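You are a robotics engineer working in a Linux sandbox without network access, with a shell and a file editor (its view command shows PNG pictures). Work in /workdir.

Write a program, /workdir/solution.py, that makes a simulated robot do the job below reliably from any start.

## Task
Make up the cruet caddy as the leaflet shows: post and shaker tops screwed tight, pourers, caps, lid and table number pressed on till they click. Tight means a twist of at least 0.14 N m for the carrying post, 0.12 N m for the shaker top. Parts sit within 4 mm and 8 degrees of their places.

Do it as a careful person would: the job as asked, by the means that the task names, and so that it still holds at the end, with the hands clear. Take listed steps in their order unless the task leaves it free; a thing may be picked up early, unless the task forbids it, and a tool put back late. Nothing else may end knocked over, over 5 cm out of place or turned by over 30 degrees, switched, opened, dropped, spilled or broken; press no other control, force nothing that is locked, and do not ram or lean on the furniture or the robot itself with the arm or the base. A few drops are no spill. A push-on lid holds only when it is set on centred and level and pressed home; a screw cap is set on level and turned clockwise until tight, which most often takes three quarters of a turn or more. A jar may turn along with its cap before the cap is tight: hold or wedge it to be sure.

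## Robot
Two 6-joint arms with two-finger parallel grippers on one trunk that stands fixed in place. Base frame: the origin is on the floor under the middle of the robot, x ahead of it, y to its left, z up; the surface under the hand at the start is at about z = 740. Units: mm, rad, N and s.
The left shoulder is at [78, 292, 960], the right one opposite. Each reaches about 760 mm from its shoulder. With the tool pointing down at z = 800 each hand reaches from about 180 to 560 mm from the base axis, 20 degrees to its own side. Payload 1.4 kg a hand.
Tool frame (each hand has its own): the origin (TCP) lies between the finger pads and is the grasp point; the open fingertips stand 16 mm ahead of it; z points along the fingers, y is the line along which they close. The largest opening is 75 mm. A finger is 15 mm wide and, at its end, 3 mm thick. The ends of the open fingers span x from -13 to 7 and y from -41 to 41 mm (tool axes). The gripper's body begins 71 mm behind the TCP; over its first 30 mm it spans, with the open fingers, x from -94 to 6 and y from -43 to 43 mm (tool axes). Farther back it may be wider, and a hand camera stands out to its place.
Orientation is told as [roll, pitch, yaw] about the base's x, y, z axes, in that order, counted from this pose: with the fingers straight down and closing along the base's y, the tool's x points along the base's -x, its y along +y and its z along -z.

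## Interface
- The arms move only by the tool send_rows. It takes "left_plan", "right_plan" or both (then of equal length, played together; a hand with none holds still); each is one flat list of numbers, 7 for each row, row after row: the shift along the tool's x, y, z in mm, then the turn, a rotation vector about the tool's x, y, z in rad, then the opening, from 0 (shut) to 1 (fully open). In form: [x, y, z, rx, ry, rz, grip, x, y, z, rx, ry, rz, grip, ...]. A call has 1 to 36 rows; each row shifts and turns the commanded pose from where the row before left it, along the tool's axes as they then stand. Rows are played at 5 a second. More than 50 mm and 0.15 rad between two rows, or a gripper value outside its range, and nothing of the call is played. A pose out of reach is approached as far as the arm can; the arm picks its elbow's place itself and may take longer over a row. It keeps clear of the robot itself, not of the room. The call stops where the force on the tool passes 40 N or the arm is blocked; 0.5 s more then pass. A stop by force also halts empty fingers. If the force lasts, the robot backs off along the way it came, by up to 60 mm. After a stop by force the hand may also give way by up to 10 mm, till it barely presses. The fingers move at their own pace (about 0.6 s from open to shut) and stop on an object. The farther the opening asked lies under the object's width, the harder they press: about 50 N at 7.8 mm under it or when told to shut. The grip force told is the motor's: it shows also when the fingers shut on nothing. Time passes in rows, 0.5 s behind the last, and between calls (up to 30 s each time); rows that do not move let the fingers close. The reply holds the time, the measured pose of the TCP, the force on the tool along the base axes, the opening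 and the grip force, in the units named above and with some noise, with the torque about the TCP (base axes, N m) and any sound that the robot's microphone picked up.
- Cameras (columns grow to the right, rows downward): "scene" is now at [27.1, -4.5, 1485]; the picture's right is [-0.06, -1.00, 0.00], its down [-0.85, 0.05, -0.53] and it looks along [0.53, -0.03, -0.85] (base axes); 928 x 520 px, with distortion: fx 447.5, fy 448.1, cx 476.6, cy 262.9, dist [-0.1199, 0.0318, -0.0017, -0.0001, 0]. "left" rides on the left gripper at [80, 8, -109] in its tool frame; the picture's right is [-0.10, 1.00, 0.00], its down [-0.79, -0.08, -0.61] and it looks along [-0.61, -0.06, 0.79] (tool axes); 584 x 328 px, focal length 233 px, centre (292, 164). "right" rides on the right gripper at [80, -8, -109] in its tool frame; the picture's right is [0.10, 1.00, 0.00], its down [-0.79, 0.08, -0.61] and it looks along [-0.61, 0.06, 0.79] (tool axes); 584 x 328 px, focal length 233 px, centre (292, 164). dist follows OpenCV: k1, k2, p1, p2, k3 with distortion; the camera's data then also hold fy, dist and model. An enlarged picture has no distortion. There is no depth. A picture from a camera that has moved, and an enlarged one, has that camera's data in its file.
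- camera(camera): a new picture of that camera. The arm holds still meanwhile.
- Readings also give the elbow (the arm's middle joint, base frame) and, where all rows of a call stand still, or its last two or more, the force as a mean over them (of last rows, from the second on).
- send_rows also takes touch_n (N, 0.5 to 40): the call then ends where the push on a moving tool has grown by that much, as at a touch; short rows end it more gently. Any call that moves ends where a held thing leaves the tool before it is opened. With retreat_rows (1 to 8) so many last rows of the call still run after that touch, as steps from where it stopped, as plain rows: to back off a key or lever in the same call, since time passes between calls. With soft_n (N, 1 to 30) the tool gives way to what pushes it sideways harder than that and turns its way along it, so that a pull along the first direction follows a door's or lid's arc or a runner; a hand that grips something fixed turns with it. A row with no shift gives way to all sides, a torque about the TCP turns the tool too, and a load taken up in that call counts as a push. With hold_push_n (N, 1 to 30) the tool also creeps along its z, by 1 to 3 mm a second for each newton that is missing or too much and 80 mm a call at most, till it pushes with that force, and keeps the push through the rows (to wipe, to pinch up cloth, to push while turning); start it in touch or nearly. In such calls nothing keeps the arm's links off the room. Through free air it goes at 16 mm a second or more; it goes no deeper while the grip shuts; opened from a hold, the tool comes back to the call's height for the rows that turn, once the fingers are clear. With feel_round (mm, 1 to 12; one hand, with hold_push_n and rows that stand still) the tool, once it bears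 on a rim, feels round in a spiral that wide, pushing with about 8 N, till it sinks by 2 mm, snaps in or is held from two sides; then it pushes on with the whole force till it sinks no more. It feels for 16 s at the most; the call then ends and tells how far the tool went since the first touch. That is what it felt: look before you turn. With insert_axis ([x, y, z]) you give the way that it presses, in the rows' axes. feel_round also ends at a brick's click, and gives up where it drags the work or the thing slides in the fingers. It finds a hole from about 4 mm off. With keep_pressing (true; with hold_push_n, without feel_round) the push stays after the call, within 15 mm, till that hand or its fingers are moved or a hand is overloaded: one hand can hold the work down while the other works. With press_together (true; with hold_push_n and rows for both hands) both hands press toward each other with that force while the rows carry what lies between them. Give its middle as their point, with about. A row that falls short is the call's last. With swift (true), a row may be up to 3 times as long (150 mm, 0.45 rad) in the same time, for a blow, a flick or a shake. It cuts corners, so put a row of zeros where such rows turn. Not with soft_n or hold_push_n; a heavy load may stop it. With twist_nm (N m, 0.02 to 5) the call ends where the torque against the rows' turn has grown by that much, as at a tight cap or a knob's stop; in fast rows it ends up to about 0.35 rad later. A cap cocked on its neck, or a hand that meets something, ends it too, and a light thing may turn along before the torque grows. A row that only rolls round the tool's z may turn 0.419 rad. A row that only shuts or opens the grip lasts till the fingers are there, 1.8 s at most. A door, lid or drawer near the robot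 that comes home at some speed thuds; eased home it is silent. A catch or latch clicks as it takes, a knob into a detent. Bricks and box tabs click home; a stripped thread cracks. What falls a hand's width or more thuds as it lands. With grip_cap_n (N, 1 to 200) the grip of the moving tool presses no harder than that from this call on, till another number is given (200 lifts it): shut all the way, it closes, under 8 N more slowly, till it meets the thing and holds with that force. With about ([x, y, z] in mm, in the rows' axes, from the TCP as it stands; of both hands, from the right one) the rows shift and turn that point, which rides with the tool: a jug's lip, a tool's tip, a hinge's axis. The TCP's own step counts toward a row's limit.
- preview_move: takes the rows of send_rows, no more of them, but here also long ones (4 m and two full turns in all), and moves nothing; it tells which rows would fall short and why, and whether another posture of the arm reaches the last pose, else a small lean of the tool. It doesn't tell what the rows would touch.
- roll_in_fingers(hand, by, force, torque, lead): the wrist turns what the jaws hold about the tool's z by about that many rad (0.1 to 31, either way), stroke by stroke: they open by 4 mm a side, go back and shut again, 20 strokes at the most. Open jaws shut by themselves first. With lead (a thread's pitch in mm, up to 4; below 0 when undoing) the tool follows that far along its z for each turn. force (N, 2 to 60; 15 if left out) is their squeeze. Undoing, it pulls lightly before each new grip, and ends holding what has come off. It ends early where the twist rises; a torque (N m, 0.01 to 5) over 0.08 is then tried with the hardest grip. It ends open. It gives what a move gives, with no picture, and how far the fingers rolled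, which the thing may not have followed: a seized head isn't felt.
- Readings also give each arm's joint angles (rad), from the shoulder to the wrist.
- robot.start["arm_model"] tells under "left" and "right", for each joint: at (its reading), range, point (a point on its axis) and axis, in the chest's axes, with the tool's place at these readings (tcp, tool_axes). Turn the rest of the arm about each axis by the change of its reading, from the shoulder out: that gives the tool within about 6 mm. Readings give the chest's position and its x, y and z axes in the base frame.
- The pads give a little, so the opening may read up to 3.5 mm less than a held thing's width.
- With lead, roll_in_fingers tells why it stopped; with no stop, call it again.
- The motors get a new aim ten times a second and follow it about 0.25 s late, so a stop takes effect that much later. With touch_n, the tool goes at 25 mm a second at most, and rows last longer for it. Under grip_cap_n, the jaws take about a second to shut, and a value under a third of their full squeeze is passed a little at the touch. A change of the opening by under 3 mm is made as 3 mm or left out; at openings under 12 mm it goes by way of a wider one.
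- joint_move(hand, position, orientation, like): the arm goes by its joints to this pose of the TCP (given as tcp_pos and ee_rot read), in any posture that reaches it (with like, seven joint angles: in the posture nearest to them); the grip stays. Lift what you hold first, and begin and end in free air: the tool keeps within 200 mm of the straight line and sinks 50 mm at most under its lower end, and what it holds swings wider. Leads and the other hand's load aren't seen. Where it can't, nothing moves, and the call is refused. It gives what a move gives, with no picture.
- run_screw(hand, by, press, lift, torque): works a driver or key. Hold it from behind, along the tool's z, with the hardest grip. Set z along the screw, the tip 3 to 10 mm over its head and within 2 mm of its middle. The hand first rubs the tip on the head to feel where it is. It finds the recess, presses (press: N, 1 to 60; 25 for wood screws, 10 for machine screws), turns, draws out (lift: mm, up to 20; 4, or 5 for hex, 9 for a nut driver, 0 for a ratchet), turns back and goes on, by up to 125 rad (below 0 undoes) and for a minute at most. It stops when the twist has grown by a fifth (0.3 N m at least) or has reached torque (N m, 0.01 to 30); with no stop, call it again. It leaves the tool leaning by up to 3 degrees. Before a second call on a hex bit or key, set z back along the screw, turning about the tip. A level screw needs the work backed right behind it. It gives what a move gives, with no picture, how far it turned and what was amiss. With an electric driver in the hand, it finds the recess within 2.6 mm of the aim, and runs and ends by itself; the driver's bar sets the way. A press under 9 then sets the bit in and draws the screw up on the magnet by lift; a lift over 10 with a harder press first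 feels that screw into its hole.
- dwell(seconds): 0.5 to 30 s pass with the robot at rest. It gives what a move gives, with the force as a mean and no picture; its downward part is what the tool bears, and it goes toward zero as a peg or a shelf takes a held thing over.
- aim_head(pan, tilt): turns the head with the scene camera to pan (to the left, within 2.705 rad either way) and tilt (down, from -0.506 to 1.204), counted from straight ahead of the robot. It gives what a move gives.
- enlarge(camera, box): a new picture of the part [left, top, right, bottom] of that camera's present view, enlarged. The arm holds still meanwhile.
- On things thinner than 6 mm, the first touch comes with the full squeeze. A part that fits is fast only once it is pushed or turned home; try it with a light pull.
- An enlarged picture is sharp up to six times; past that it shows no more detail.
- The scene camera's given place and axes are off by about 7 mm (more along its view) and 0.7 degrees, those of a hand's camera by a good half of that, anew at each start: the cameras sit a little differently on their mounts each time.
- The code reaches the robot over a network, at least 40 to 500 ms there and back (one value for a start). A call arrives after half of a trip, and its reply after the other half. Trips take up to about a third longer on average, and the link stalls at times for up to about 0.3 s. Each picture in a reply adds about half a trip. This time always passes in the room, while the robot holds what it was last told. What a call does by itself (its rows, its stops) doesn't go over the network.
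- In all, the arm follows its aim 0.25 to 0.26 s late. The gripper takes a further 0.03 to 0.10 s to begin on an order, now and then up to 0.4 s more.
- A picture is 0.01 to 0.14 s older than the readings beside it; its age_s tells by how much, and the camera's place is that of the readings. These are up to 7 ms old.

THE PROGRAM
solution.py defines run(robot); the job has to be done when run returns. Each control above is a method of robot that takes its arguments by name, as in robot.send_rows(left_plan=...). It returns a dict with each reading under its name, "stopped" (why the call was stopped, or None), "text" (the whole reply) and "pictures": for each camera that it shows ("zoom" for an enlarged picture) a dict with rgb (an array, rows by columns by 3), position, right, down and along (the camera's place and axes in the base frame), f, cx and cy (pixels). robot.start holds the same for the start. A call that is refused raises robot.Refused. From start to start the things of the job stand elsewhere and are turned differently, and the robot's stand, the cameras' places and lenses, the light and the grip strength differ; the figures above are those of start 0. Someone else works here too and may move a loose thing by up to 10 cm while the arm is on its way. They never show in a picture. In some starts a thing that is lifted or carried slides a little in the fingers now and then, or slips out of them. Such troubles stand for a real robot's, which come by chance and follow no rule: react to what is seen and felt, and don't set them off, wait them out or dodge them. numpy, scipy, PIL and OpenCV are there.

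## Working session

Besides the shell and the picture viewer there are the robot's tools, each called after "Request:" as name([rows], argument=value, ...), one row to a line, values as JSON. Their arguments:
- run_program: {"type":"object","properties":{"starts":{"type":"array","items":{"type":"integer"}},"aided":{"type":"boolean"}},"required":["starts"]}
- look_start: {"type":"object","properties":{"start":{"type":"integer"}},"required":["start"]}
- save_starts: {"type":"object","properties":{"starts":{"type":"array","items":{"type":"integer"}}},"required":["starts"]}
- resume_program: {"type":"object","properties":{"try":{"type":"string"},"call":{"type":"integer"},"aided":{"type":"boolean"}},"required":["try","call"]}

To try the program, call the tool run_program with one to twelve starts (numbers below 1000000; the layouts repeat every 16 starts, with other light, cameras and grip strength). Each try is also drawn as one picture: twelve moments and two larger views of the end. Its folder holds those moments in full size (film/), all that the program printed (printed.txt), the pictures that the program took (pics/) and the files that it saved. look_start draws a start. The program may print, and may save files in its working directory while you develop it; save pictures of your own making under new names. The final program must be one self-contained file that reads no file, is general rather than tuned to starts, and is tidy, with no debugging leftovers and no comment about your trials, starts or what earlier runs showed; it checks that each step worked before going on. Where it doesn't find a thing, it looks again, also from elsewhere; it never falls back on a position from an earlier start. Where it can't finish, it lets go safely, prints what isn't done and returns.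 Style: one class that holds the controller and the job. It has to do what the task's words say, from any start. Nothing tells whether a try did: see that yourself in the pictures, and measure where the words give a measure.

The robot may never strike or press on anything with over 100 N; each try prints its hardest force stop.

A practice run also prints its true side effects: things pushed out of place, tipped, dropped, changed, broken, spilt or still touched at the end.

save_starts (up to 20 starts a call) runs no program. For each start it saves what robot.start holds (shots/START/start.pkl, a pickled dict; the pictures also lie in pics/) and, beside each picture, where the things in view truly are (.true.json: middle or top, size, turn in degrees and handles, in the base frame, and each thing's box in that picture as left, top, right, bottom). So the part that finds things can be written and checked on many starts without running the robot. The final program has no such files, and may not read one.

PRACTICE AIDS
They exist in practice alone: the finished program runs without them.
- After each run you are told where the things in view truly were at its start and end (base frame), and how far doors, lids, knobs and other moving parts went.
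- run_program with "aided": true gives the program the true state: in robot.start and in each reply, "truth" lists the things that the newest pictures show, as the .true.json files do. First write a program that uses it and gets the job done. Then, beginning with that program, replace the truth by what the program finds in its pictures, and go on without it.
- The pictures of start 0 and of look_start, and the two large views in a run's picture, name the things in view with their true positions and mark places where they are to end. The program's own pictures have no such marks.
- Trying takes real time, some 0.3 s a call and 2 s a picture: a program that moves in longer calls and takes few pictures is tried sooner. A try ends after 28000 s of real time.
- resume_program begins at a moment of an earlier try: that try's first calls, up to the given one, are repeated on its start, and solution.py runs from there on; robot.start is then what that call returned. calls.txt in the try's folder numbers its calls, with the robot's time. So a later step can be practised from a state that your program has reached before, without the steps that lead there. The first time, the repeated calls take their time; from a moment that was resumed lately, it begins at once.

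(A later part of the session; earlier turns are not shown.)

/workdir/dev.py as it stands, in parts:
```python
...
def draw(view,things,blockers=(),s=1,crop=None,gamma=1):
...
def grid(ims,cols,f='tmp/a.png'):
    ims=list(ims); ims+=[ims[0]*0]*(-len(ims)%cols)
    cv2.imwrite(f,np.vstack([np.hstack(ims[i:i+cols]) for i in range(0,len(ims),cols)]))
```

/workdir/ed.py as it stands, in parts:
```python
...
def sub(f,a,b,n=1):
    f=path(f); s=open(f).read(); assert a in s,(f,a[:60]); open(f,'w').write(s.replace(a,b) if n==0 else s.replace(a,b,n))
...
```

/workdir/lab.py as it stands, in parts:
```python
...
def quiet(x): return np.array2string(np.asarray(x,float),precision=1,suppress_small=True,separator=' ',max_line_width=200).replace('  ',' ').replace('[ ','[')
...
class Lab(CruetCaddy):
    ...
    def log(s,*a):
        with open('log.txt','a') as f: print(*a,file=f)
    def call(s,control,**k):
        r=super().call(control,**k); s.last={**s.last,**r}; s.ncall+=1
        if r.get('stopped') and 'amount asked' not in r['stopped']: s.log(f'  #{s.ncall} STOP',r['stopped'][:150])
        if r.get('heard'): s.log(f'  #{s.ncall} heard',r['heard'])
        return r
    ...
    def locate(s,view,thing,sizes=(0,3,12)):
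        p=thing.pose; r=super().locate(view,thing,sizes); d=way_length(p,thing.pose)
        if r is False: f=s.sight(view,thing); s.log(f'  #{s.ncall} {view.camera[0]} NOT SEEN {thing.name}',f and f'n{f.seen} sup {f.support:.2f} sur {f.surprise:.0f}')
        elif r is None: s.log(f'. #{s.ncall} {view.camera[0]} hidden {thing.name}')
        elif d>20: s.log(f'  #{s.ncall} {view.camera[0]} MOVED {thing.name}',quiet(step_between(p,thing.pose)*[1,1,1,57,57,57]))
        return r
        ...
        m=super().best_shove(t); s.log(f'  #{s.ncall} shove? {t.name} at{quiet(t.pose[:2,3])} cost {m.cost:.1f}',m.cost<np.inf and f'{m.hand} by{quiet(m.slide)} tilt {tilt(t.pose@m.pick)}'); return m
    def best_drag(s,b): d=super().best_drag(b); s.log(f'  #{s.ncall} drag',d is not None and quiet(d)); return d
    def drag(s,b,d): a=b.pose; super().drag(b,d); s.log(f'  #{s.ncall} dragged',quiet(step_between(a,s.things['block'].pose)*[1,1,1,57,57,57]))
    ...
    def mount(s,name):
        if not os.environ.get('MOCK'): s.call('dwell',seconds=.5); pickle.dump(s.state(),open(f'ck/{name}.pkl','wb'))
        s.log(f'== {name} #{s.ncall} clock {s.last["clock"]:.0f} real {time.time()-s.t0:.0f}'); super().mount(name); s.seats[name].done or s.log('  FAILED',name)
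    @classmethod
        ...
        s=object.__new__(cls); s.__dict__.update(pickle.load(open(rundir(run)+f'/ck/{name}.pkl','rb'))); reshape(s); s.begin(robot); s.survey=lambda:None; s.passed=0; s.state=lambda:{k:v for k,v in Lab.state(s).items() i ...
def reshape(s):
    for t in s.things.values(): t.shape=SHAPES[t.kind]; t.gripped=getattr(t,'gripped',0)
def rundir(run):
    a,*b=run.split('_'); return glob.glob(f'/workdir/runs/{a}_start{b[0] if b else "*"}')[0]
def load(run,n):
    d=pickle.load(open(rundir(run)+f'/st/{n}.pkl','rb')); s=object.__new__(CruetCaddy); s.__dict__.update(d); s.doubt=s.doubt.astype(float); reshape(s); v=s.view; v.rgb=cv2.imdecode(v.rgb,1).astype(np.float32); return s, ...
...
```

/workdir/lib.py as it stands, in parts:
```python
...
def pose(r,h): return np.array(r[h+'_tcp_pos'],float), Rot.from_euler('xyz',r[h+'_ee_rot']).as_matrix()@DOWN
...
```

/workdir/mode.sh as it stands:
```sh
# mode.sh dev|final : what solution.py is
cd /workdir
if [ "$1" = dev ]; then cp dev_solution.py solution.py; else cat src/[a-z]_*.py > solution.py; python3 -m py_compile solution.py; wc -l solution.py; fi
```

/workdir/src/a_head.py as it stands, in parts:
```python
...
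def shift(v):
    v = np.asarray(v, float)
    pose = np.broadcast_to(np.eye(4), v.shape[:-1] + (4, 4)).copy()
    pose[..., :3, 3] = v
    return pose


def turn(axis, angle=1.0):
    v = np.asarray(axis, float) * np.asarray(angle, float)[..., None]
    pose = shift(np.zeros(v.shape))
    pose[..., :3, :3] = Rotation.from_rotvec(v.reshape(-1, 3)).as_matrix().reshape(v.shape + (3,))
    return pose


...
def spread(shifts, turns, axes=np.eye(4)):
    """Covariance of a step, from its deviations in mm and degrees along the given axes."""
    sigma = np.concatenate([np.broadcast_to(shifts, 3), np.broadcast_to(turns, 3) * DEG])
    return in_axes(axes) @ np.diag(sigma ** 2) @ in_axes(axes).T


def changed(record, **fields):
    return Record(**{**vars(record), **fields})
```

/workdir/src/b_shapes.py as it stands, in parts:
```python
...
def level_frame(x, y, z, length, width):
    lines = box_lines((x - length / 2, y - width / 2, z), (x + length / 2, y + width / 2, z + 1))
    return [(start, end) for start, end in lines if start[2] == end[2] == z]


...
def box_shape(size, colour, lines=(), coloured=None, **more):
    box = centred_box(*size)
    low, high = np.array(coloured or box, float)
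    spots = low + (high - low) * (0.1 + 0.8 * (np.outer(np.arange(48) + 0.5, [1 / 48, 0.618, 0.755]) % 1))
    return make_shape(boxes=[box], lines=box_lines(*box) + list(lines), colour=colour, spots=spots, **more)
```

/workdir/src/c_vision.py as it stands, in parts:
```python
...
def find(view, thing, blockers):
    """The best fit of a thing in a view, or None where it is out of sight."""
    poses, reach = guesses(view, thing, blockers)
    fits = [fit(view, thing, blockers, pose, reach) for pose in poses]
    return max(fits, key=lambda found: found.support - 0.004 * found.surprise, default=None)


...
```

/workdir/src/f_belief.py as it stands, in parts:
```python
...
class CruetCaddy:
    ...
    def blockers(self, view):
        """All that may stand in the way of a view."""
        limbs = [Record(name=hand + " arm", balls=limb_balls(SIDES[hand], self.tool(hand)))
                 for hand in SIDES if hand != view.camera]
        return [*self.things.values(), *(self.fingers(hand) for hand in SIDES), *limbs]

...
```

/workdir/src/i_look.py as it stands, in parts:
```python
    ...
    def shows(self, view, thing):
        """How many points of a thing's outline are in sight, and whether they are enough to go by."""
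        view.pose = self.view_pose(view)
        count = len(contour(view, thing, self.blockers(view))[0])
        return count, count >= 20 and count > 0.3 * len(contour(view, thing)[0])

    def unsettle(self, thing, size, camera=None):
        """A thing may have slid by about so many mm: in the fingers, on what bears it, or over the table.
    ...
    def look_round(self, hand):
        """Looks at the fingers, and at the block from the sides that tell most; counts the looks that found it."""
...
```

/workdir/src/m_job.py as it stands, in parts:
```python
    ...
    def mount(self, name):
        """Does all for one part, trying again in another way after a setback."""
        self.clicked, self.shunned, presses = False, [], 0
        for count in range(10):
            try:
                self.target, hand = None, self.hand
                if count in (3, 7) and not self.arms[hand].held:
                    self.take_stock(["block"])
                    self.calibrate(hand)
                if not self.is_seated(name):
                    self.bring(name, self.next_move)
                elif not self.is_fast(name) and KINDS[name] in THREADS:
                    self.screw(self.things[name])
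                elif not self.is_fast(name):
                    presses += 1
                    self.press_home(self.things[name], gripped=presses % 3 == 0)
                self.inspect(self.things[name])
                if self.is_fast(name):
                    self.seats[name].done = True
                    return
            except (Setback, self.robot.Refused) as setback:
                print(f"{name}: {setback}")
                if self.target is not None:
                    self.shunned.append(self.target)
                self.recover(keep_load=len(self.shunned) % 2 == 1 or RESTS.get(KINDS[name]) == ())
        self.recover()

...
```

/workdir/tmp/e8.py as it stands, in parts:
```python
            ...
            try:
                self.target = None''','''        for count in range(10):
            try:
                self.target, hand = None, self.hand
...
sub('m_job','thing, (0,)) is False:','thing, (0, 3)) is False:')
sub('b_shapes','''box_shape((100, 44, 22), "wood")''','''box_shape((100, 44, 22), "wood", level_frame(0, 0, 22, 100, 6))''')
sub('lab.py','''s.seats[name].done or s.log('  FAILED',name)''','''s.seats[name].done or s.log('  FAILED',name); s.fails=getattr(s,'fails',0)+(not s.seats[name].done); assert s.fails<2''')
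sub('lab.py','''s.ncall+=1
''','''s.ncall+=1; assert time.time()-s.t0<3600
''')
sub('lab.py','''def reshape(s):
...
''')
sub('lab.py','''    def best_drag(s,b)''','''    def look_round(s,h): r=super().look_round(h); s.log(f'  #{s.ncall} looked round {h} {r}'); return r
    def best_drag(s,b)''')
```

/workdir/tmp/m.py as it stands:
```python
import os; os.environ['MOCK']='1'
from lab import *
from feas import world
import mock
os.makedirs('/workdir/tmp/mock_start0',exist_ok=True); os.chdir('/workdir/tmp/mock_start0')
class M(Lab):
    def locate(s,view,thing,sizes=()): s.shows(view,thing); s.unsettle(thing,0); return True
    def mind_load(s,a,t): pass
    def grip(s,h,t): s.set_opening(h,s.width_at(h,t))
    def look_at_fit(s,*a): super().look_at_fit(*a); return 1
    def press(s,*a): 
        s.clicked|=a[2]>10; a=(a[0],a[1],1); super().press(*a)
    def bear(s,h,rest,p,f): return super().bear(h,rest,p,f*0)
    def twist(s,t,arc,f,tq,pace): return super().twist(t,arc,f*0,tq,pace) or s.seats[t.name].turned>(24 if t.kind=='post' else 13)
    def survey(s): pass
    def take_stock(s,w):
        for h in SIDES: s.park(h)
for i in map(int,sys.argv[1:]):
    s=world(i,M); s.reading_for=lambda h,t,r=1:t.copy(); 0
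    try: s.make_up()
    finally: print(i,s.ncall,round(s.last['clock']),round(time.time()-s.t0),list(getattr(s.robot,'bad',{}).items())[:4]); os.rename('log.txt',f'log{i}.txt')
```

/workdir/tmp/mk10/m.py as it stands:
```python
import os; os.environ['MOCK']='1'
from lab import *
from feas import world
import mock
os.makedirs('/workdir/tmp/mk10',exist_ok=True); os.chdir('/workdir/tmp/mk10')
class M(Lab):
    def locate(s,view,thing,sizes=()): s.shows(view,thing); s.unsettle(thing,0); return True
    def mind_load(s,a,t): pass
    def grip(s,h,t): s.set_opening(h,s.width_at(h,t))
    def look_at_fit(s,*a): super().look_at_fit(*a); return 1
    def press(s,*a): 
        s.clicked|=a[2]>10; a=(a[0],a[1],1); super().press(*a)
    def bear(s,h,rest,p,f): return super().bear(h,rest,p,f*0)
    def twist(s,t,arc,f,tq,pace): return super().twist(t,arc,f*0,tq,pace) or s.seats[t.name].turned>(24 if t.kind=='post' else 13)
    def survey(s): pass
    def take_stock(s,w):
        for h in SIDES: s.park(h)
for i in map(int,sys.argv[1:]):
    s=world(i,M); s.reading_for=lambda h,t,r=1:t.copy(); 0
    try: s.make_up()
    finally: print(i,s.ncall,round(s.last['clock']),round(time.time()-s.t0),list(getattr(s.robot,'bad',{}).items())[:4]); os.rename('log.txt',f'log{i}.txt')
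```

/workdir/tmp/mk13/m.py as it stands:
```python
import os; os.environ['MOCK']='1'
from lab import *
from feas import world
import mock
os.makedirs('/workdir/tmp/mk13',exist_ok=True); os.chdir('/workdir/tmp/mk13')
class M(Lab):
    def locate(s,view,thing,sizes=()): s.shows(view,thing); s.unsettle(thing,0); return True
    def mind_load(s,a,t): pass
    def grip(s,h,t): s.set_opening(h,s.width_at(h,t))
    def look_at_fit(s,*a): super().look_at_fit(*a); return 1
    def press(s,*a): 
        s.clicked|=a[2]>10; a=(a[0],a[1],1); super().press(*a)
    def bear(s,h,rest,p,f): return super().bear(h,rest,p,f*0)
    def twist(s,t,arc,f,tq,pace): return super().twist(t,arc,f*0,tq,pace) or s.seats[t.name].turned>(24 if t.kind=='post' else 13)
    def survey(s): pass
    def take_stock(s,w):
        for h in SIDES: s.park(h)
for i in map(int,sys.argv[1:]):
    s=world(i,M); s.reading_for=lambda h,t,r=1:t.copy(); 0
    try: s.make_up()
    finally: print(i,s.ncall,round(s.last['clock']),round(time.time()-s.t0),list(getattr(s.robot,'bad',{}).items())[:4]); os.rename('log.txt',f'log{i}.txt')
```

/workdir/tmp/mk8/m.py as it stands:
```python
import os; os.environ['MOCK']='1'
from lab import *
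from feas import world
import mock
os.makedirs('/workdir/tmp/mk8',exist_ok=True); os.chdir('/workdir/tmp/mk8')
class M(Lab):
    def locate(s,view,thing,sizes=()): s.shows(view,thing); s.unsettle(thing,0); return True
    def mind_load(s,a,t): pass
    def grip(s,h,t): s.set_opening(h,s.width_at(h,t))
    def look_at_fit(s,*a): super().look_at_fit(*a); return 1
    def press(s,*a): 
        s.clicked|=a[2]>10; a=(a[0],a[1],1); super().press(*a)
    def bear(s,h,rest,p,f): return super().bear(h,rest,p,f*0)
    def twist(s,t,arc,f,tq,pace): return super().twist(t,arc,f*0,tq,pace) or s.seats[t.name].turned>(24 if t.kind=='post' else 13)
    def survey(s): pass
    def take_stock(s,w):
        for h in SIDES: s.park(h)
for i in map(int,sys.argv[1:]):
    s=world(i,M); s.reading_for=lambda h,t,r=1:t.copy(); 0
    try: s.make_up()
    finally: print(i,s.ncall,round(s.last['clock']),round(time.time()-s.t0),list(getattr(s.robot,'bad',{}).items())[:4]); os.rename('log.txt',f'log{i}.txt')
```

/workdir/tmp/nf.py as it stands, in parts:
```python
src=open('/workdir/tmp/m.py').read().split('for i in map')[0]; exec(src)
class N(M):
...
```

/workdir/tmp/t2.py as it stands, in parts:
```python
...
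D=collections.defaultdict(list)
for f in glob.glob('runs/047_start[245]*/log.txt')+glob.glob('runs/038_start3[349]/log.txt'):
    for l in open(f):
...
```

```bash
cd /workdir && cat > tmp/t4.py <<'EOF'
from lab import *
import glob
# tune the holder's shape on many pictures
cases=[]
for run in sorted(glob.glob('/workdir/runs/04[4-7]_start*')):
    r=run.split('/')[-1].replace('start','')
    try: L=[l for l in open(run+'/log.txt') if l.startswith('.') and ' holder:' in l]
    except: continue
    print(r,len(L)); [print('   ',l.strip()) for l in L[:3]]
EOF
./py tmp/t4.py; ls runs | tail -20; python3 - <<'EOF'
import json,glob
for f in sorted(glob.glob('/workdir/shots/*/pics/*scene*.true.json'))[:3]:
    d=json.load(open(f)); 
    for x in (d if isinstance(d,list) else d.get('things',d)):
        if 'hold' in x['name'] or 'card' in x['name'] or 'menu' in x['name']: print(x)
EOF
```

```text
044_39 0
045_39 0
046_39 2
    . #291 s holder: n221 sup 0.61 sur 3 size 1 d[0.6 -0. -1.6 0.1 -0.4 0. ]
    . #374 s holder: n255 sup 0.59 sur 3 size 12 d[13.3 3.2 -0.1 0.4 0.1 2.3]
047_24 1
    . #13 s holder: n133 sup 0.73 sur 14 size 0 d[-2.3 0. -1.1 0.1 -0.9 0.2]
047_38 1
    . #13 s holder: n139 sup 0.91 sur 11 size 0 d[-1.1 0.3 -1.4 -0.3 -1.4 -0.1]
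047_49 2
    . #13 s holder: n118 sup 0.78 sur 11 size 0 d[-1.8 -0.2 -0.7 0.2 -1.3 -0.1]
    . #334 s holder: n277 sup 0.64 sur 3 size 12 d[-6.8 -0.8 -1.8 -0.1  0.1 -16.5]
047_58 2
    . #13 s holder: n109 sup 0.78 sur 12 size 0 d[-2.6 -0.3 -0.7 -0. -0.4 0.1]
    . #461 s holder: n278 sup 0.66 sur 9 size 4 d[5. -1.3 -3.2 -0.4 -0.9 -7.5]
037_start21
038_start33
038_start34
038_start35
038_start39
038_start42
038_start47
039_start39
040_start39
041_start39
042_start50
042_start53
043_start39
044_start39
045_start39
046_start39
047_start24
047_start38
047_start49
047_start58
{'name': 'tapas menu', 'centre': [675.0, -120.0, 806.0], 'size': [89.0, 4.0, 125.0], 'yaw': -117.0, 'tilt': 0, 'foot_top_z': [744.0, 869.0], 'box': [491, 136, 536, 189]}
{'name': 'tapas menu', 'centre': [646.0, -272.0, 806.0], 'size': [89.0, 4.0, 125.0], 'yaw': -91.0, 'tilt': 0, 'foot_top_z': [744.0, 869.0], 'box': [517, 123, 567, 171]}
{'name': 'tapas menu', 'centre': [594.0, -45.0, 806.0], 'size': [89.0, 4.0, 125.0], 'yaw': -81.0, 'tilt': 0, 'foot_top_z': [744.0, 869.0], 'box': [525, 148, 584, 190]}
```

```bash
cd /workdir && cat > tmp/t4.py <<'EOF'
from lab import *
cases=[]
for r,n,P in (('046_39',291,None),('046_39',374,(13.3,3.2,2.3)),('047_49',334,(-6.8,-.8,-16.5)),('047_58',461,(5,-1.3,-7.5)),('047_24',375,(24,-2,20))):
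    try: s,v=load(r,n)
    except Exception as e: print(r,n,e); continue
    t=s.things['holder']; p=t.pose if P is None else shift([P[0],P[1],0])@t.pose@turn(Z,P[2]*DEG)
    cases.append((s,v,t,p))
def sc(L,W,H,w,l=None,show=False):
    out=[];pics=[]
    for s,v,t,p in cases:
        t.shape=box_shape((L,W,H),'wood',level_frame(0,0,H,l or L,w) if w else ()); f=find(v,changed(t,pose=p,spread=spread([4,4,1.5],[.3,.3,3])),s.blockers(v)); out.append(f.support)
        if show: pics.append(draw(v,[f],s.blockers(v),s=1.0,gamma=.75))
    if show: grid(pics[:4],2)
    return np.round(out,2),round(np.mean(out),3)
for L,W,H,w in [(100,44,22,0),(100,44,20,6),(100,44,19,6),(100,44,18,6),(100,42,20,6),(100,46,20,6),(98,44,20,6),(102,44,20,6),(100,44,20,5),(100,44,20,4),(100,44,20,7),(100,44,20,0),(100,45,20,5),(99,44,20,5),(101,44,20,5)]: print(L,W,H,w,*sc(L,W,H,w))
sc(100,44,20,5,show=True)
EOF
./py tmp/t4.py
```

```text
100 44 22 0 [0.61 0.54 0.66 0.63 0.49] 0.585
100 44 20 6 [0.6  0.65 0.67 0.63 0.62] 0.634
100 44 19 6 [0.66 0.58 0.66 0.66 0.61] 0.635
100 44 18 6 [0.63 0.54 0.69 0.61 0.52] 0.597
100 42 20 6 [0.65 0.64 0.57 0.62 0.56] 0.61
100 46 20 6 [0.66 0.66 0.59 0.65 0.58] 0.628
98 44 20 6 [0.58 0.64 0.47 0.63 0.56] 0.578
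102 44 20 6 [0.58 0.61 0.58 0.62 0.59] 0.598
100 44 20 5 [0.64 0.55 0.65 0.6  0.56] 0.6
100 44 20 4 [0.65 0.64 0.57 0.65 0.55] 0.612
100 44 20 7 [0.6  0.55 0.6  0.57 0.56] 0.575
100 44 20 0 [0.72 0.64 0.69 0.62 0.65] 0.662
100 45 20 5 [0.65 0.61 0.53 0.61 0.56] 0.594
99 44 20 5 [0.62 0.56 0.63 0.62 0.54] 0.595
101 44 20 5 [0.62 0.52 0.64 0.56 0.52] 0.571
```

View /workdir/tmp/a.png

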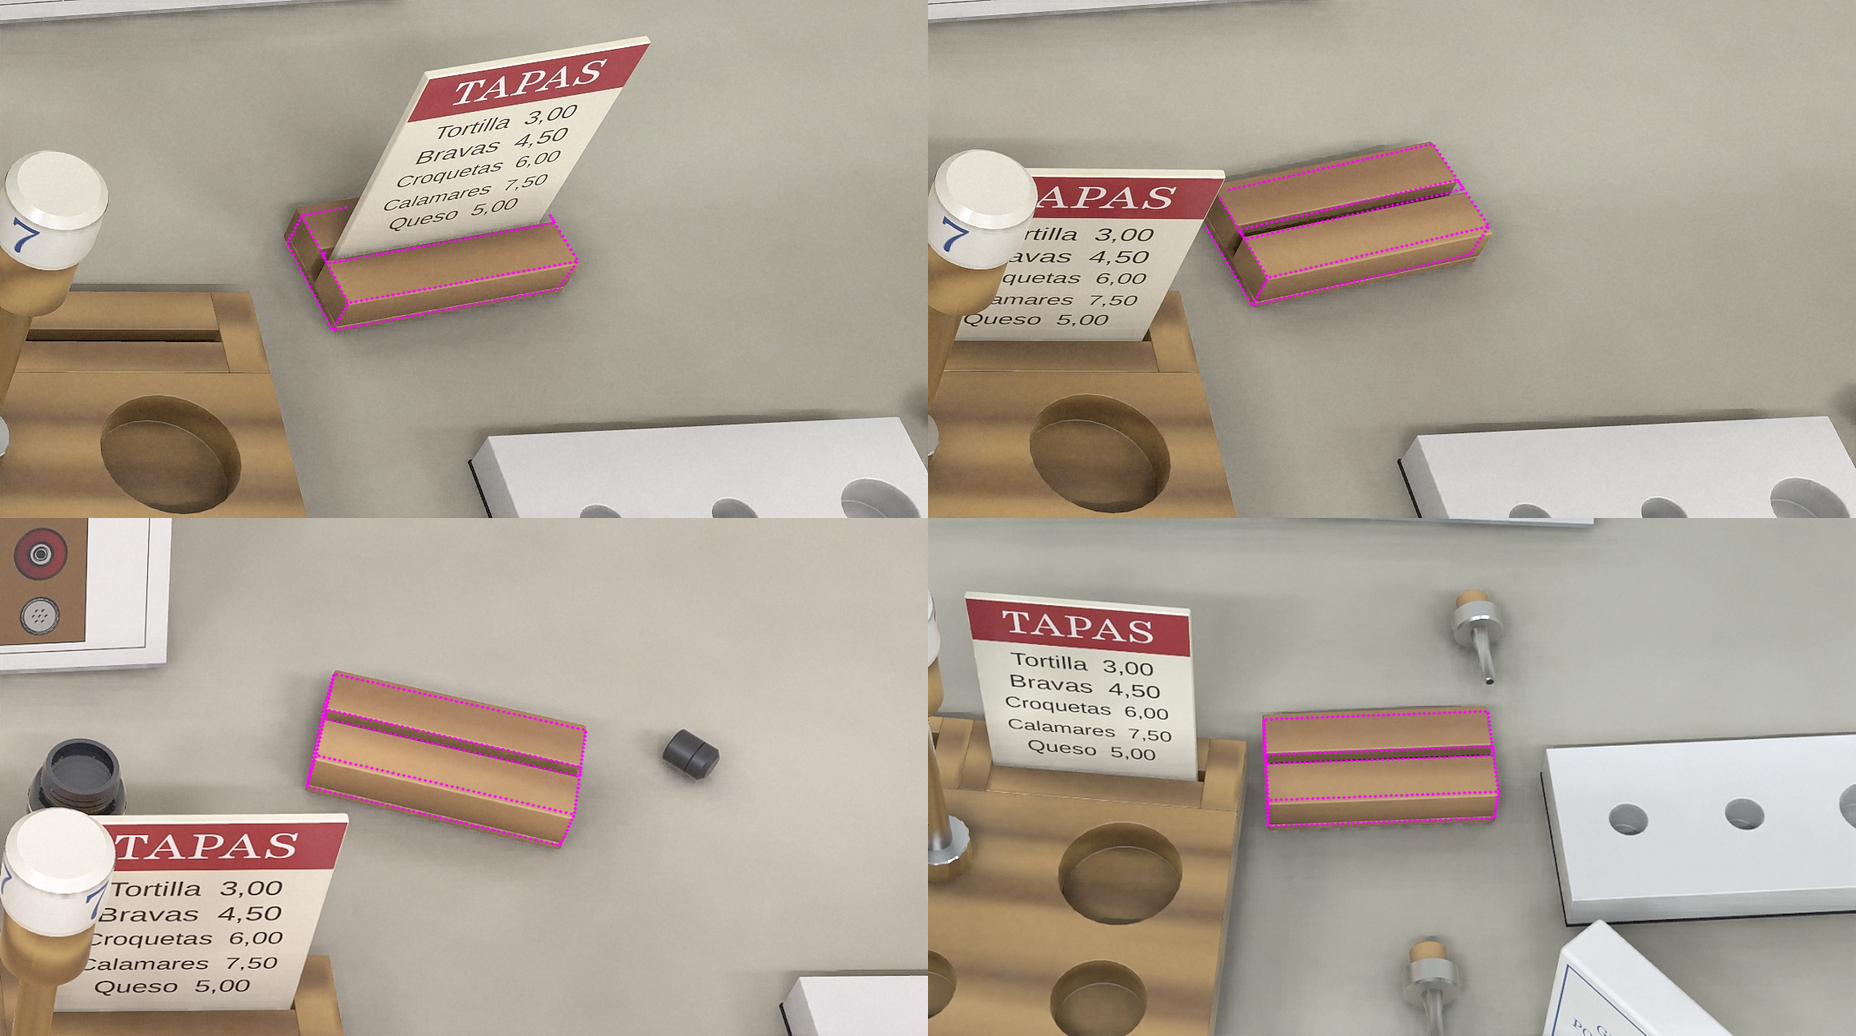

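```bash
cd /workdir && sed -i '/^for L,W,H,w in/,$d' tmp/t4.py && cat >> tmp/t4.py <<'EOF'
R=[]
for L in (99,100,101):
  for W in (46,48,50,52):
    for H in (18,20,22):
      for w in (0,6):
        R.append((sc(L,W,H,w)[1],L,W,H,w))
R.sort(reverse=True)
for r in R[:8]: print(r,sc(*r[1:])[0])
EOF
./py tmp/t4.py
```

```text
(0.822, 100, 50, 20, 0) [0.81 0.85 0.86 0.75 0.84]
(0.82, 100, 50, 20, 6) [0.81 0.87 0.85 0.71 0.86]
(0.818, 101, 50, 20, 6) [0.79 0.87 0.86 0.71 0.87]
(0.809, 101, 50, 20, 0) [0.77 0.84 0.87 0.72 0.84]
(0.805, 99, 50, 20, 6) [0.82 0.85 0.81 0.73 0.82]
(0.8, 99, 50, 20, 0) [0.81 0.83 0.8  0.78 0.79]
(0.784, 100, 48, 18, 0) [0.73 0.75 0.91 0.81 0.72]
(0.78, 99, 48, 18, 0) [0.72 0.75 0.89 0.84 0.7 ]
```

```bash
cd /workdir && cat > tmp/e9.py <<'EOF'
from ed import *
sub('b_table','''box_shape((100, 44, 22), "wood")''','''box_shape((100, 50, 20), "wood")''')
sub('lab.py','''s.seats[name].done or s.log('  FAILED',name)''','''s.seats[name].done or s.log('  FAILED',name); s.fails=getattr(s,'fails',0)+(not s.seats[name].done); assert s.fails<2''')
sub('lab.py','''s.ncall+=1
''','''s.ncall+=1; assert time.time()-s.t0<3600
''')
sub('lab.py','''def reshape(s):
''','''def reshape(s):
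    s.corrected=getattr(s,'corrected',np.zeros(len(s.doubt)))
''')
sub('lab.py','''    def best_drag(s,b)''','''    def look_round(s,h): r=super().look_round(h); s.log(f'  #{s.ncall} looked round {h} {r}'); return r
    def best_drag(s,b)''')
sub('tmp/m.py','''def locate(s,view,thing,sizes=()): s.shows(view,thing); s.unsettle(thing,0); return True''','''def locate(s,view,thing,sizes=()): s.shows(view,thing); s.unsettle(thing,0); return True
    def is_unmoved(s,v,t): return True''')
EOF
cat ed.py; ./py tmp/e9.py; cat src/d_arm.py src/e_grasp.py
```

```text
import glob
def path(f): return '/workdir/'+f if '.' in f else glob.glob(f'/workdir/src/{f}*.py')[0]
def sub(f,a,b,n=1):
    f=path(f); s=open(f).read(); assert a in s,(f,a[:60]); open(f,'w').write(s.replace(a,b) if n==0 else s.replace(a,b,n))
def cut(f,a,b,new):
    p=path(f); s=open(p).read(); i=s.index(a); j=s.index(b,i) if b else len(s); open(p,'w').write(s[:i]+new+s[j:])
# ---------------------------------------------------------------------------------------------
# The arms: joint angles, how the true hand strays from its readings, and what it would touch.
# ---------------------------------------------------------------------------------------------
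SIDES = {"left": 1, "right": -1}
OTHER = {"left": "right", "right": "left"}
FULL_STRETCH = 514.0
LOWEST = np.array([-2.58, -1.3, 0.0, -1.53, 0.04, -2.05])
HIGHEST = np.array([2.58, 2.05, 3.05, 1.53, 3.10, 2.05])
KNUCKLE = np.array([-44, 0, -166.3])
HAND_CORNERS = np.array([(x, y, -76, 47) for x in (-81, -7) for y in (-33, 33)]
                        + [(0, -35, 8, 34), (0, 35, 8, 34), (85, 0, -122, 41), (*KNUCKLE, 59)])
FINGERTIP = 16.0
PINCH = 8 * Z
FULLY_OPEN = 75.0
COMPLIANCE = 1e-3 / np.array([88, 250, 250, 10.6, 10.5, 10])
FLEX = 0.5
FRICTION = np.array([0.07, 0.19, 0.21, 0.35, 0.26, 0.35]) * DEG
ROW_WEIGHTS = np.array([1, 1, 1, 150, 150, 150.0])


def arm_base(side):
    return np.array([60.0, 300.0 * side, 960.0])


def parked_tool(side):
    return shift(arm_base(side)) @ turn(Z, 75 * DEG * side) @ shift([270, 0, 40]) @ DOWN


def read_tool(reply, hand):
    pose = shift(reply[hand + "_tcp_pos"])
    pose[:3, :3] = Rotation.from_euler("xyz", reply[hand + "_ee_rot"]).as_matrix()
    return pose @ DOWN


def posture(side, tool):
    """Joint angles, axes and pivots for tool poses."""
    tool_x, tool_z = tool[..., :3, 0], tool[..., :3, 2]
    knuckle = carry(tool, KNUCKLE)
    radial = unit((knuckle - arm_base(side)) * [1, 1, 0])
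    across = np.cross(Z, radial)
    swing = np.arcsin(np.clip(np.sum(tool_z * across, -1), -1, 1))
    pitch = np.arctan2(np.sum(tool_z * radial, -1), -tool_z[..., 2])[..., None]
    hinge = np.cos(pitch) * radial + np.sin(pitch) * Z
    roll = np.arctan2(np.sum(np.cross(hinge, tool_x) * tool_z, -1), -np.sum(hinge * tool_x, -1))
    wrist = knuckle - 74 * (np.sin(pitch) * radial - np.cos(pitch) * Z)
    shoulder = arm_base(side) + 20 * radial
    out, up = np.sum((wrist - shoulder) * radial, -1), wrist[..., 2] - shoulder[..., 2]
    upper, fore = 264.0, np.hypot(245, 60)
    bend = np.arccos(np.clip((out ** 2 + up ** 2 - upper ** 2 - fore ** 2) / (2 * upper * fore), -1, 1))
    lean = np.arctan2(out, up) - np.arctan2(fore * np.sin(bend), upper + fore * np.cos(bend))
    bend = bend + np.arctan2(60, 245)
    elbow = shoulder + upper * (np.sin(lean)[..., None] * radial + np.cos(lean)[..., None] * Z)
    angles = np.stack([-heading(radial), lean, bend, np.pi - pitch[..., 0] - lean - bend, np.pi / 2 + swing, roll], -1)
    return Record(angles=angles, stretch=np.hypot(out, up),
                  axes=np.stack([Z + 0 * across, across, across, across, hinge, tool_z], -2),
                  pivots=np.stack([shoulder - 20 * radial, shoulder, elbow, wrist, knuckle, knuckle], -2))


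def bent(side, tools, changes):
    """The tool poses after turns about the joints' axes."""
    arm = posture(side, tools)
    for joint in reversed(range(6)):
        pivots = arm.pivots[..., joint, :]
        tools = shift(pivots) @ turn(arm.axes[..., joint, :], changes[..., joint]) @ shift(-pivots) @ tools
    return tools


def leads_for_push(side, tools, point, force):
    """How far each soft joint must aim ahead for a point of the tool to push with a force."""
    arm = posture(side, tools)
    return COMPLIANCE * (np.cross(arm.axes, carry(tools, point)[..., None, :] - arm.pivots) @ force)


def signed_distance(offsets):
    """Distance to a box or a cylinder, from how far a point lies beyond each pair of its faces."""
    return np.linalg.norm(np.maximum(offsets, 0), axis=-1) + np.minimum(offsets.max(-1), 0)


def leeway(side, readings):
    """How far the joints are from their limits, or at 100 mm a rad, the hand from full reach and from the body."""
    arm = posture(side, readings)
    x, y, z = np.moveaxis(carry(readings, HAND_CORNERS[:, :3]), -1, 0)
    trunk = signed_distance(np.stack([x - 150, np.abs(y) - 430, z - 870], -1))
    base = signed_distance(np.stack([np.hypot(x - 60, y - 300 * side) - 60, z - 1040], -1))
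    gap = np.minimum((np.minimum(trunk, base) - HAND_CORNERS[:, 3]).min(-1), FULL_STRETCH - arm.stretch)
    return np.minimum(np.minimum(arm.angles - LOWEST, HIGHEST - arm.angles).min(-1), gap / 100)


def overstretch(side, readings):
    """How many mm the hand may stray because the elbow is nearly straight."""
    return np.maximum(posture(side, readings).stretch - 497, 0) ** 2 / 40


def awkwardness(side, readings):
    """How little a posture is liked: near a limit, with the wrist swung aside, or overstretched."""
    sway = posture(side, readings).angles[..., 4] - np.pi / 2
    return 0.4 / np.clip(leeway(side, readings) + 0.03, 0.03, 0.4) - 1 + 0.5 * sway ** 2 + 3 * overstretch(side, readings)


def within_reach(side, aims):
    """The aims, each drawn back toward the shoulder where it would straighten the elbow."""
    arm = posture(side, aims)
    line = unit(arm.pivots[..., 3, :] - arm.pivots[..., 1, :])
    return shift(line * np.minimum(FULL_STRETCH - arm.stretch, 0)[..., None]) @ aims


STRAY_SIZES = np.r_[[2.5 * DEG] * 6, [12] * 3, [0.9 * DEG] * 3, [1.5] * 3, [0.4 * DEG] * 3, [0.8 * DEG] * 3]


def stray_slopes(side, tool):
    """The tool's step for each of an arm's errors: joint zeros, the base's pose, the tool's, and sag."""
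    arm = posture(side, tool)
    tip = tool[..., None, :3, 3]
    joints = np.concatenate([np.cross(arm.axes, tip - arm.pivots), arm.axes], -1)
    own, outer = np.swapaxes(tool[..., :3, :3], -1, -2), np.broadcast_to(np.eye(3), tool.shape[:-2] + (3, 3))
    base_turns = np.concatenate([np.cross(outer, tip - arm_base(side)), outer], -1)
    load = np.cross(arm.axes, tip - 100 * own[..., 2:, :] - 44 * own[..., :1, :] - arm.pivots)[..., 2:] / 200
    rows = [joints, np.concatenate([outer, 0 * outer], -1), base_turns, np.concatenate([own, 0 * own], -1),
            np.concatenate([0 * own, own], -1), (joints * load)[..., 2:5, :]]
    return np.swapaxes(np.concatenate(rows, -2), -1, -2)


def finger_section(z):
    """A finger's far edge, inner face and outer face at z, in the tool's frame with the jaws shut."""
    return (np.interp(z, (-57, -50, -35, 16), (-94, -82, -54, -5.5)), np.interp(z, (-55, 10), (3.5, 0)),
            np.interp(z, (-52, -12, 16), (25.5, 7.9, 3.2)))


def finger_balls():
    balls = []
    for z in (14.7, 11.5, 8, 3, -3, -10, -18, -27, -37, -48, -58):
        far, inner, outer = finger_section(z)
        radius = (outer - inner) / 2
        count = int(np.ceil((6.5 - far) / max(2 * radius, 5)))
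        balls += [(x, inner + radius, z, radius) for x in np.linspace(far + radius, 6.5 - radius, count)]
    return np.array(balls)


FINGER_EDGES = [((5.55, 3.28, 14.5), (5.7, 7.75, -11.24)), ((5.7, 7.75, -11.24), (5.97, 14.45, -28)),
                ((5, 0, 15.87), (-5.34, 0, 15.87)), ((-5.34, 0, 15.87), (-19.8, 0.07, 0)),
                ((5.6, 0.2, 15.7), (5.8, 2.4, 15.7))]
FINGER_BALLS = finger_balls()
BODY_BALLS = np.array(
    [(x, y, -76, 14) for x in np.linspace(-81, -7, 4) for y in np.linspace(-33, 33, 4)]
    + [(-44, 0, z, 32) for z in (-105, -135, -165)] + [(-79, 0, -102, 19)]
    + [(x, 0, -124, 8) for x in range(-5, 70, 14)] + [(85, y, -122, 14) for y in (-8, 8)]
    + [(x, y, z, 4.5) for x, z in ((96.3, -123.5), (86, -113), (84, -132)) for y in (-17.5, 0, 17.5)], float)
HAND_BALLS = np.concatenate([FINGER_BALLS, FINGER_BALLS * [1, -1, 1, 1], BODY_BALLS])
BALL_SIDES = np.repeat([1, -1, 0], [len(FINGER_BALLS), len(FINGER_BALLS), len(BODY_BALLS)])


def hand_balls(tools, openings):
    """Centres of the hand's balls at each tool pose."""
    half_gaps = tools[:, :3, 1] * np.reshape(openings, (-1, 1)) / 2
    return carry(tools, HAND_BALLS[:, :3]) + BALL_SIDES[:, None] * half_gaps[:, None]


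def hand_shape(opening):
    """The fingers and the palm, as they stand in the way of a view."""
    hulls = [[(x, way * (opening / 2 + y), z) for z in levels for far, *faces in [finger_section(z)]
              for x in (far + 0.3, 5.4) for y in faces] for way in (-1, 1) for levels in ((16, -12), (-12, -52, -70))]
    lines = [[(x, way * (opening / 2 + y), z) for x, y, z in line] for way in (-1, 1) for line in FINGER_EDGES]
    return changed(make_shape(hulls=hulls, lines=lines), middle=np.zeros(3))


def shape_balls(shape):
    """Balls that fill a shape."""
    balls = []
    for low, high in shape.boxes:
        radius = max((high - low).min() / 2, 3)
        steps = [np.linspace(a + min(radius, (b - a) / 2), b - min(radius, (b - a) / 2), int((b - a) / 18) + 1)
                 for a, b in zip(low, high)]
        balls += [(*point, radius) for point in np.stack(np.meshgrid(*steps), -1).reshape(-1, 3)]
    for r0, z0, r1, z1 in shape.cones[shape.cones[:, 3] > shape.cones[:, 1] + 3]:
        radius = max(r0, r1)
        inset = min(radius, (z1 - z0) / 2)
        balls += [(0, 0, z, radius) for z in np.linspace(z0 + inset, z1 - inset, int((z1 - z0) / 12) + 1)]
    return np.array(balls)


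def distance_to(shape, points):
    """Distance from points, given in the shape's frame, to the shape."""
    offsets = [np.abs(points - (low + high) / 2) - (high - low) / 2 for low, high in shape.boxes]
    radial = np.hypot(points[:, 0], points[:, 1])
    for r0, z0, r1, z1 in shape.cones[shape.cones[:, 3] > shape.cones[:, 1]]:
        offsets.append(np.stack([radial - max(r0, r1), np.abs(points[:, 2] - (z0 + z1) / 2) - (z1 - z0) / 2], -1))
    return np.min([signed_distance(offset) for offset in offsets], 0)


def gap_to(things, centres, radii, enough=40.0):
    """For each set of balls, its gap to the nearest of the things, up to enough."""
    gaps = np.full(centres.shape[:-1], enough)
    radii = np.broadcast_to(radii, gaps.shape)
    low, high = centres.min(-2) - radii.max() - enough, centres.max(-2) + radii.max() + enough
    for thing in things:
        rim = carry(thing.pose, box_corners(thing.shape.rim.min(0), thing.shape.rim.max(0)))
        sets = np.flatnonzero(np.all((rim.max(0) > low) & (rim.min(0) < high), -1))
        outside = np.maximum(rim.min(0) - centres[sets], centres[sets] - rim.max(0)).max(-1)
        rows, columns = np.nonzero(outside < radii[sets] + enough)
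        near = sets[rows], columns
        if len(rows):
            local = carry(inverse(thing.pose), centres[near])
            gaps[near] = np.minimum(gaps[near], distance_to(thing.shape, local) - radii[near])
    return gaps.min(-1)


def arm_balls(side, tools, openings):
    """Centres and radii of balls that fill the hand, the wrist and the forearm at each tool pose."""
    arm = posture(side, tools)
    elbow, wrist, knuckle = arm.pivots[:, 2], arm.pivots[:, 3], arm.pivots[:, 4]
    links = [knuckle + 45 * arm.axes[:, 4], knuckle - 30 * arm.axes[:, 4]]
    links += [wrist + (elbow - wrist) * share for share in (0, 0.25, 0.5, 0.75, 1)]
    return (np.concatenate([hand_balls(tools, openings), np.stack(links, 1)], 1),
            np.r_[HAND_BALLS[:, 3], 48, 35, 50, 55, 60, 60, 60])


def gaps_between(centres, radii, others, sizes):
    """For each set of balls, its gap to one other set."""
    return (np.linalg.norm(centres[:, :, None] - others, axis=-1) - radii[:, None] - sizes).min((1, 2))


def limb_balls(side, tool):
    """Balls that cover an arm from the shoulder to the palm."""
    centres, radii = arm_balls(side, tool[None], 0.0)
    shoulder, elbow = posture(side, tool).pivots[1:3]
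    upper = np.c_[np.linspace(shoulder, elbow, 6), np.full(6, 55)]
    return np.concatenate([np.c_[centres[0], radii + 2][2 * len(FINGER_BALLS):], upper])


def clearance(side, tools, openings, things):
    """The gap from an arm to the things and the table; the fingertips may come close to the table."""
    centres, radii = arm_balls(side, tools, openings)
    above_table = centres[..., 2] - radii - TABLE + np.where(radii < 4, 10, 0)
    return np.minimum(gap_to(things, centres, radii), above_table.min(-1))


def way_length(start, end):
    step = step_between(start, end)
    return np.linalg.norm(step[..., :3], axis=-1) + 150 * np.linalg.norm(step[..., 3:], axis=-1)


def straight(start, end):
    shares = np.linspace(0, 1, int(way_length(start, end) / 8) + 2)
    return nudged(start, np.outer(shares, step_between(start, end)))


def swing(side, start, end):
    """Tool poses from start to end that swing round the arm's base and turn the wrist's joints evenly."""
    ends = np.array([start, end])
    knuckles = carry(ends, KNUCKLE) - arm_base(side)
    wrists = Rotation.from_matrix((turn(Z, -heading(knuckles)) @ ends @ DOWN)[:, :3, :3]).as_euler("YXZ")
    first, last = np.c_[heading(knuckles), np.hypot(*knuckles.T[:2]), knuckles[:, 2], wrists]
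    count = int(np.abs(last - first) @ (500, 1, 1, 200, 200, 100) / 14) + 2
    azimuth, radius, height, pitch, sway, roll = np.linspace(first, last, count).T
    return (shift(arm_base(side)) @ turn(Z, azimuth) @ shift(np.c_[radius, 0 * radius, height])
            @ turn(Y, pitch) @ turn(X, sway) @ turn(Z, roll) @ DOWN @ shift(-KNUCKLE))


def levelled(poses):
    """The poses, each turned the shortest way till its z points up."""
    axes = poses[..., :3, 2]
    return nudged(poses, np.concatenate([0 * axes, unit(np.cross(axes, Z)) * angle_between(axes, Z)[..., None]], -1))


def paced(side, poses, pace):
    """Poses one row apart along a way, at pace mm a row, with a gentle start and end."""
    steps = step_between(poses[:-1], poses[1:])
    joints = np.abs(np.diff(posture(side, poses).angles, axis=0)).max(-1)
    times = np.r_[0, np.cumsum(1e-6 + np.max([np.linalg.norm(steps[:, :3], axis=1) / pace, joints / 0.15,
                                              np.linalg.norm(steps[:, 3:], axis=1) / np.minimum(0.14, pace / 120)], 0))]
    count = int(np.ceil(times[-1])) + 3 * int(times[-1] > 1.5)
    speeds = np.minimum(np.minimum(np.arange(1, count + 1), np.arange(count, 0, -1)), 2.5)
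    moments = np.cumsum(speeds) / speeds.sum() * times[-1]
    index = np.clip(np.searchsorted(times, moments) - 1, 0, len(steps) - 1)
    return nudged(poses[index], steps[index] * ((moments - times[index]) / np.diff(times)[index])[:, None])


# ---------------------------------------------------------------------------------------------
# Grasps: tool poses in a part's own frame, each with a cost that says how little it is liked.
# ---------------------------------------------------------------------------------------------
SPINS = turn(Z, np.arange(36) * 10 * DEG)
NO_SPIN = np.eye(4)[None]


def is_turned(thing):
    return len(thing.shape.cones) > 0


def is_upright(thing):
    return thing.pose[2, 2] > 0.8


def leaning_tool(tilt):
    """The tool pointing down, then leant so that it points along x and its camera sinks."""
    return turn(Y, -tilt) @ DOWN


def girth(shape, grasps):
    """How wide a part is between the pads."""
    if not len(shape.cones):
        return np.full(grasps.shape[:-2], np.ptp(shape.rim[:, 1]))
    r0, z0, r1, z1 = shape.cones.T
    heights = np.clip(carry(grasps, PINCH)[..., 2:], 0, shape.height)
    near = (np.maximum(z0, z1) > heights - 3) & (np.minimum(z0, z1) < heights + 3)
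    return 2 * np.where(near, np.maximum(r0, r1), 0).max(-1)


def sound_grasps(kind, grasps, costs):
    """Those of the grasps, with their costs, in which only the pads touch the part."""
    grasps, part = np.array(grasps), Record(pose=np.eye(4), shape=SHAPES[kind])
    sound = gap_to([part], hand_balls(grasps, girth(part.shape, grasps)), HAND_BALLS[:, 3]) > -2.5
    return grasps[sound], np.array(costs)[sound]


def standing_grasps(kind):
    grasps, costs = [], []
    for (height, depth, cost), tilt in product(GRIPS[kind], (0, 10, 20, 30, 40, 48, 54, 60, 68, 76, -15, -30)):
        if height > np.hypot(depth, 6.5):
            grasps.append(shift(height * Z) @ leaning_tool(tilt * DEG) @ shift((depth - FINGERTIP) * Z))
            costs.append((tilt / 35) ** 2 + cost)
    return sound_grasps(kind, grasps, costs)


def pressing_poses(height):
    """Tool poses with the fingertips' lowest edge at a height on a part's axis, that edge's middle, and their costs."""
    tilts = np.array([0, 10, 20, 30, 38, 46, 54, -10, -20]) * DEG
    edges = np.outer(6 * np.sign(tilts), X) + FINGERTIP * Z
    return shift(height * Z) @ leaning_tool(tilts) @ shift(-edges), edges, (tilts / 0.4) ** 2


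def flat_grasps(kind):
    grasps, costs = [], []
    for (height, depth, cost), tilt, along in product(GRIPS[kind], (0, 15, 30, 45, 60, 75, 88, -15, -30, -45, -60),
                                                      (0, -15, -33, 15, 33)):
        if along * tilt <= 0 and (cost == 0 or abs(along) == 33 or tilt == 0):
            grip = shift([along, 0, height]) @ leaning_tool(tilt * DEG) @ shift((depth - FINGERTIP) * Z)
            grasps += [grip, turn(Z, np.pi) @ grip]
            costs += [(tilt / 45) ** 2 + (along / 28) ** 2 + cost] * 2
    return sound_grasps(kind, grasps, costs)


def lying_grasps(thing):
    """Grasps from above, with the fingertips just off the table and short of the part's underside."""
    radius = thing.shape.rim[:, 0].max()
    rise = min(radius - 1.5 - 2 * (radius > 10), 10)
    tilts = np.array([0, 10, 20, 30, 40, 46, 50, 53, -10, -20, -28, -34]) * DEG
    grasps, costs = [], []
    for (height, _, cost), tilt, end in product(GRIPS[thing.kind], tilts, (0, np.pi)):
        down = np.array([np.sin(tilt), 0, np.cos(tilt)])
        corner = np.array([6.25 * np.clip(tilt / 0.5, -1, 1), 0, FINGERTIP])
        pinch = corner - (rise - (6.25 * abs(down[0]) - corner[0] * down[0])) * down
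        facing = shift(carry(thing.pose, height * Z)) @ turn(Z, heading(thing.pose[:3, 2]) + end)
        grasps.append(inverse(thing.pose) @ facing @ leaning_tool(tilt) @ shift(-pinch))
        costs.append((tilt / 0.7) ** 2 + cost)
    return sound_grasps(thing.kind, grasps, costs)


def shoving_tools(side, spot):
    """Tool poses in many attitudes, with the shut fingertips just over a spot on the table, and their costs."""
    sways, tilts, rolls = np.array(list(product((-25, -12, 0, 12, 25), (0, 20, 35, 45, 52, 58), range(-90, 91, 30)))).T * DEG
    tools = turn(Z, heading(spot - arm_base(side)) + sways) @ leaning_tool(tilts) @ turn(Z, rolls) @ shift(-13 * Z)
    lowest = (hand_balls(tools, 0.0)[..., 2] - HAND_BALLS[:, 3])[:, HAND_BALLS[:, 2] > 0].min(1)
    return shift(spot + np.outer(2.5 - lowest, Z)) @ tools, (tilts / 0.7) ** 2


def grasp_choices(thing):
    """A resting thing's grasps and their costs; for each, the poses from which closing leads to it, and theirs.

    A standing turned part is the same from all sides. Other things turn a little to meet the pads.
    """
    if is_turned(thing) and is_upright(thing):
        grasps, costs = standing_grasps(thing.kind)
        return grasps, costs, SPINS[None] @ grasps[:, None], np.zeros((len(grasps), len(SPINS)))
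    if is_turned(thing):
        grasps, costs = lying_grasps(thing)
        skews, middles = np.array([0, 12, -12, 22, -22, 32, -32, 42, -42]) * DEG, shift(carry(grasps, PINCH) * Z)[:, None]
        picks = middles @ turn(thing.pose[2, :3], skews) @ inverse(middles) @ grasps[:, None]
        return grasps, costs, picks, np.tile((skews / 0.22) ** 2, (len(grasps), 1))
    grasps, costs = flat_grasps(thing.kind)
    skews = np.array([0, 7, -7, 13, -13, 20, -20]) * DEG
    picks = grasps[:, None] @ shift(PINCH) @ turn(X, skews) @ shift(-PINCH)
    leans = np.outer(np.hypot(grasps[:, 0, 0], grasps[:, 1, 0]), skews)
    return grasps, costs, picks, np.where(np.abs(leans) < 14 * DEG, (leans / 0.1) ** 2 + (skews / 0.22) ** 2, np.inf)
```

```bash
cd /workdir && cat > tmp/e9.py <<'EOF'
from ed import *
sub('m_job','''        self.clicked, self.shunned, presses = False, [], 0
''','''        self.clicked, self.shunned, presses, hand = False, [], 0, self.hand
''')
sub('m_job','''self.target, hand = None, self.hand
''','''self.target = None
''')
sub('m_job','''                print(f"{name}: {setback}")
''','''                print(f"{name}: {setback}")
                hand = self.hand
''')
EOF
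./py tmp/e9.py; cat tmp/mm.sh; time bash tmp/mm.sh 8 6; nproc; free -g; cat dev_solution.py; df -h /workdir | tail -1
```

```text
cd /workdir; sed -i "s#mock_start0'#mock_start0'#" tmp/m.py
run(){ for i in "$@"; do mkdir -p tmp/mk$i; sed "s#tmp/mock_start0#tmp/mk$i#g" tmp/m.py > tmp/mk$i/m.py; ./py tmp/mk$i/m.py $i 2>&1 | uniq | tail -3 | cut -c1-200 > tmp/mk$i/out; done; }
A=(); B=(); k=0; for i in "$@"; do if ((k%2)); then B+=($i); else A+=($i); fi; k=$((k+1)); done
run "${A[@]}" & run "${B[@]}"; wait
for i in "$@"; do cat tmp/mk$i/out | grep -v 'made up'; grep -h 'arc ' tmp/mk$i/log$i.txt | awk '{printf "%s %s/%s; ", $3,$4,$6}'; grep -c 'stop \[.*from' tmp/mk$i/log$i.txt; grep -h RECOVER tmp/mk$i/log$i.txt | grep -v None | cut -d' ' -f5- | uniq | head -3; done
8 1118 1292 84 []
left 190deg/10; left 160deg/40; right 150deg/48; 0
6 1117 1262 92 []
left 160deg/20; left 150deg/40; left 175deg/40; 0
2
               total        used        free      shared  buff/cache   available
Mem:               3           0           3           0           0           3
Swap:              0           0           0
import sys; sys.path.insert(0,'/workdir')
from lab import *
def run(robot):
    s=Lab(robot)
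    try: s.make_up()
    finally: s.log(f'END #{s.ncall} clock {s.last["clock"]} real {time.time()-s.t0:.0f}')
/dev/vda        252G  6.7G   75G   9% /
real	1m32.783s
user	2m55.736s
sys	0m0.808s
```

```bash
cd /workdir && bash mode.sh dev && rm -rf bak/src_f && cp -r src bak/src_f
```

```text
(no output)
```

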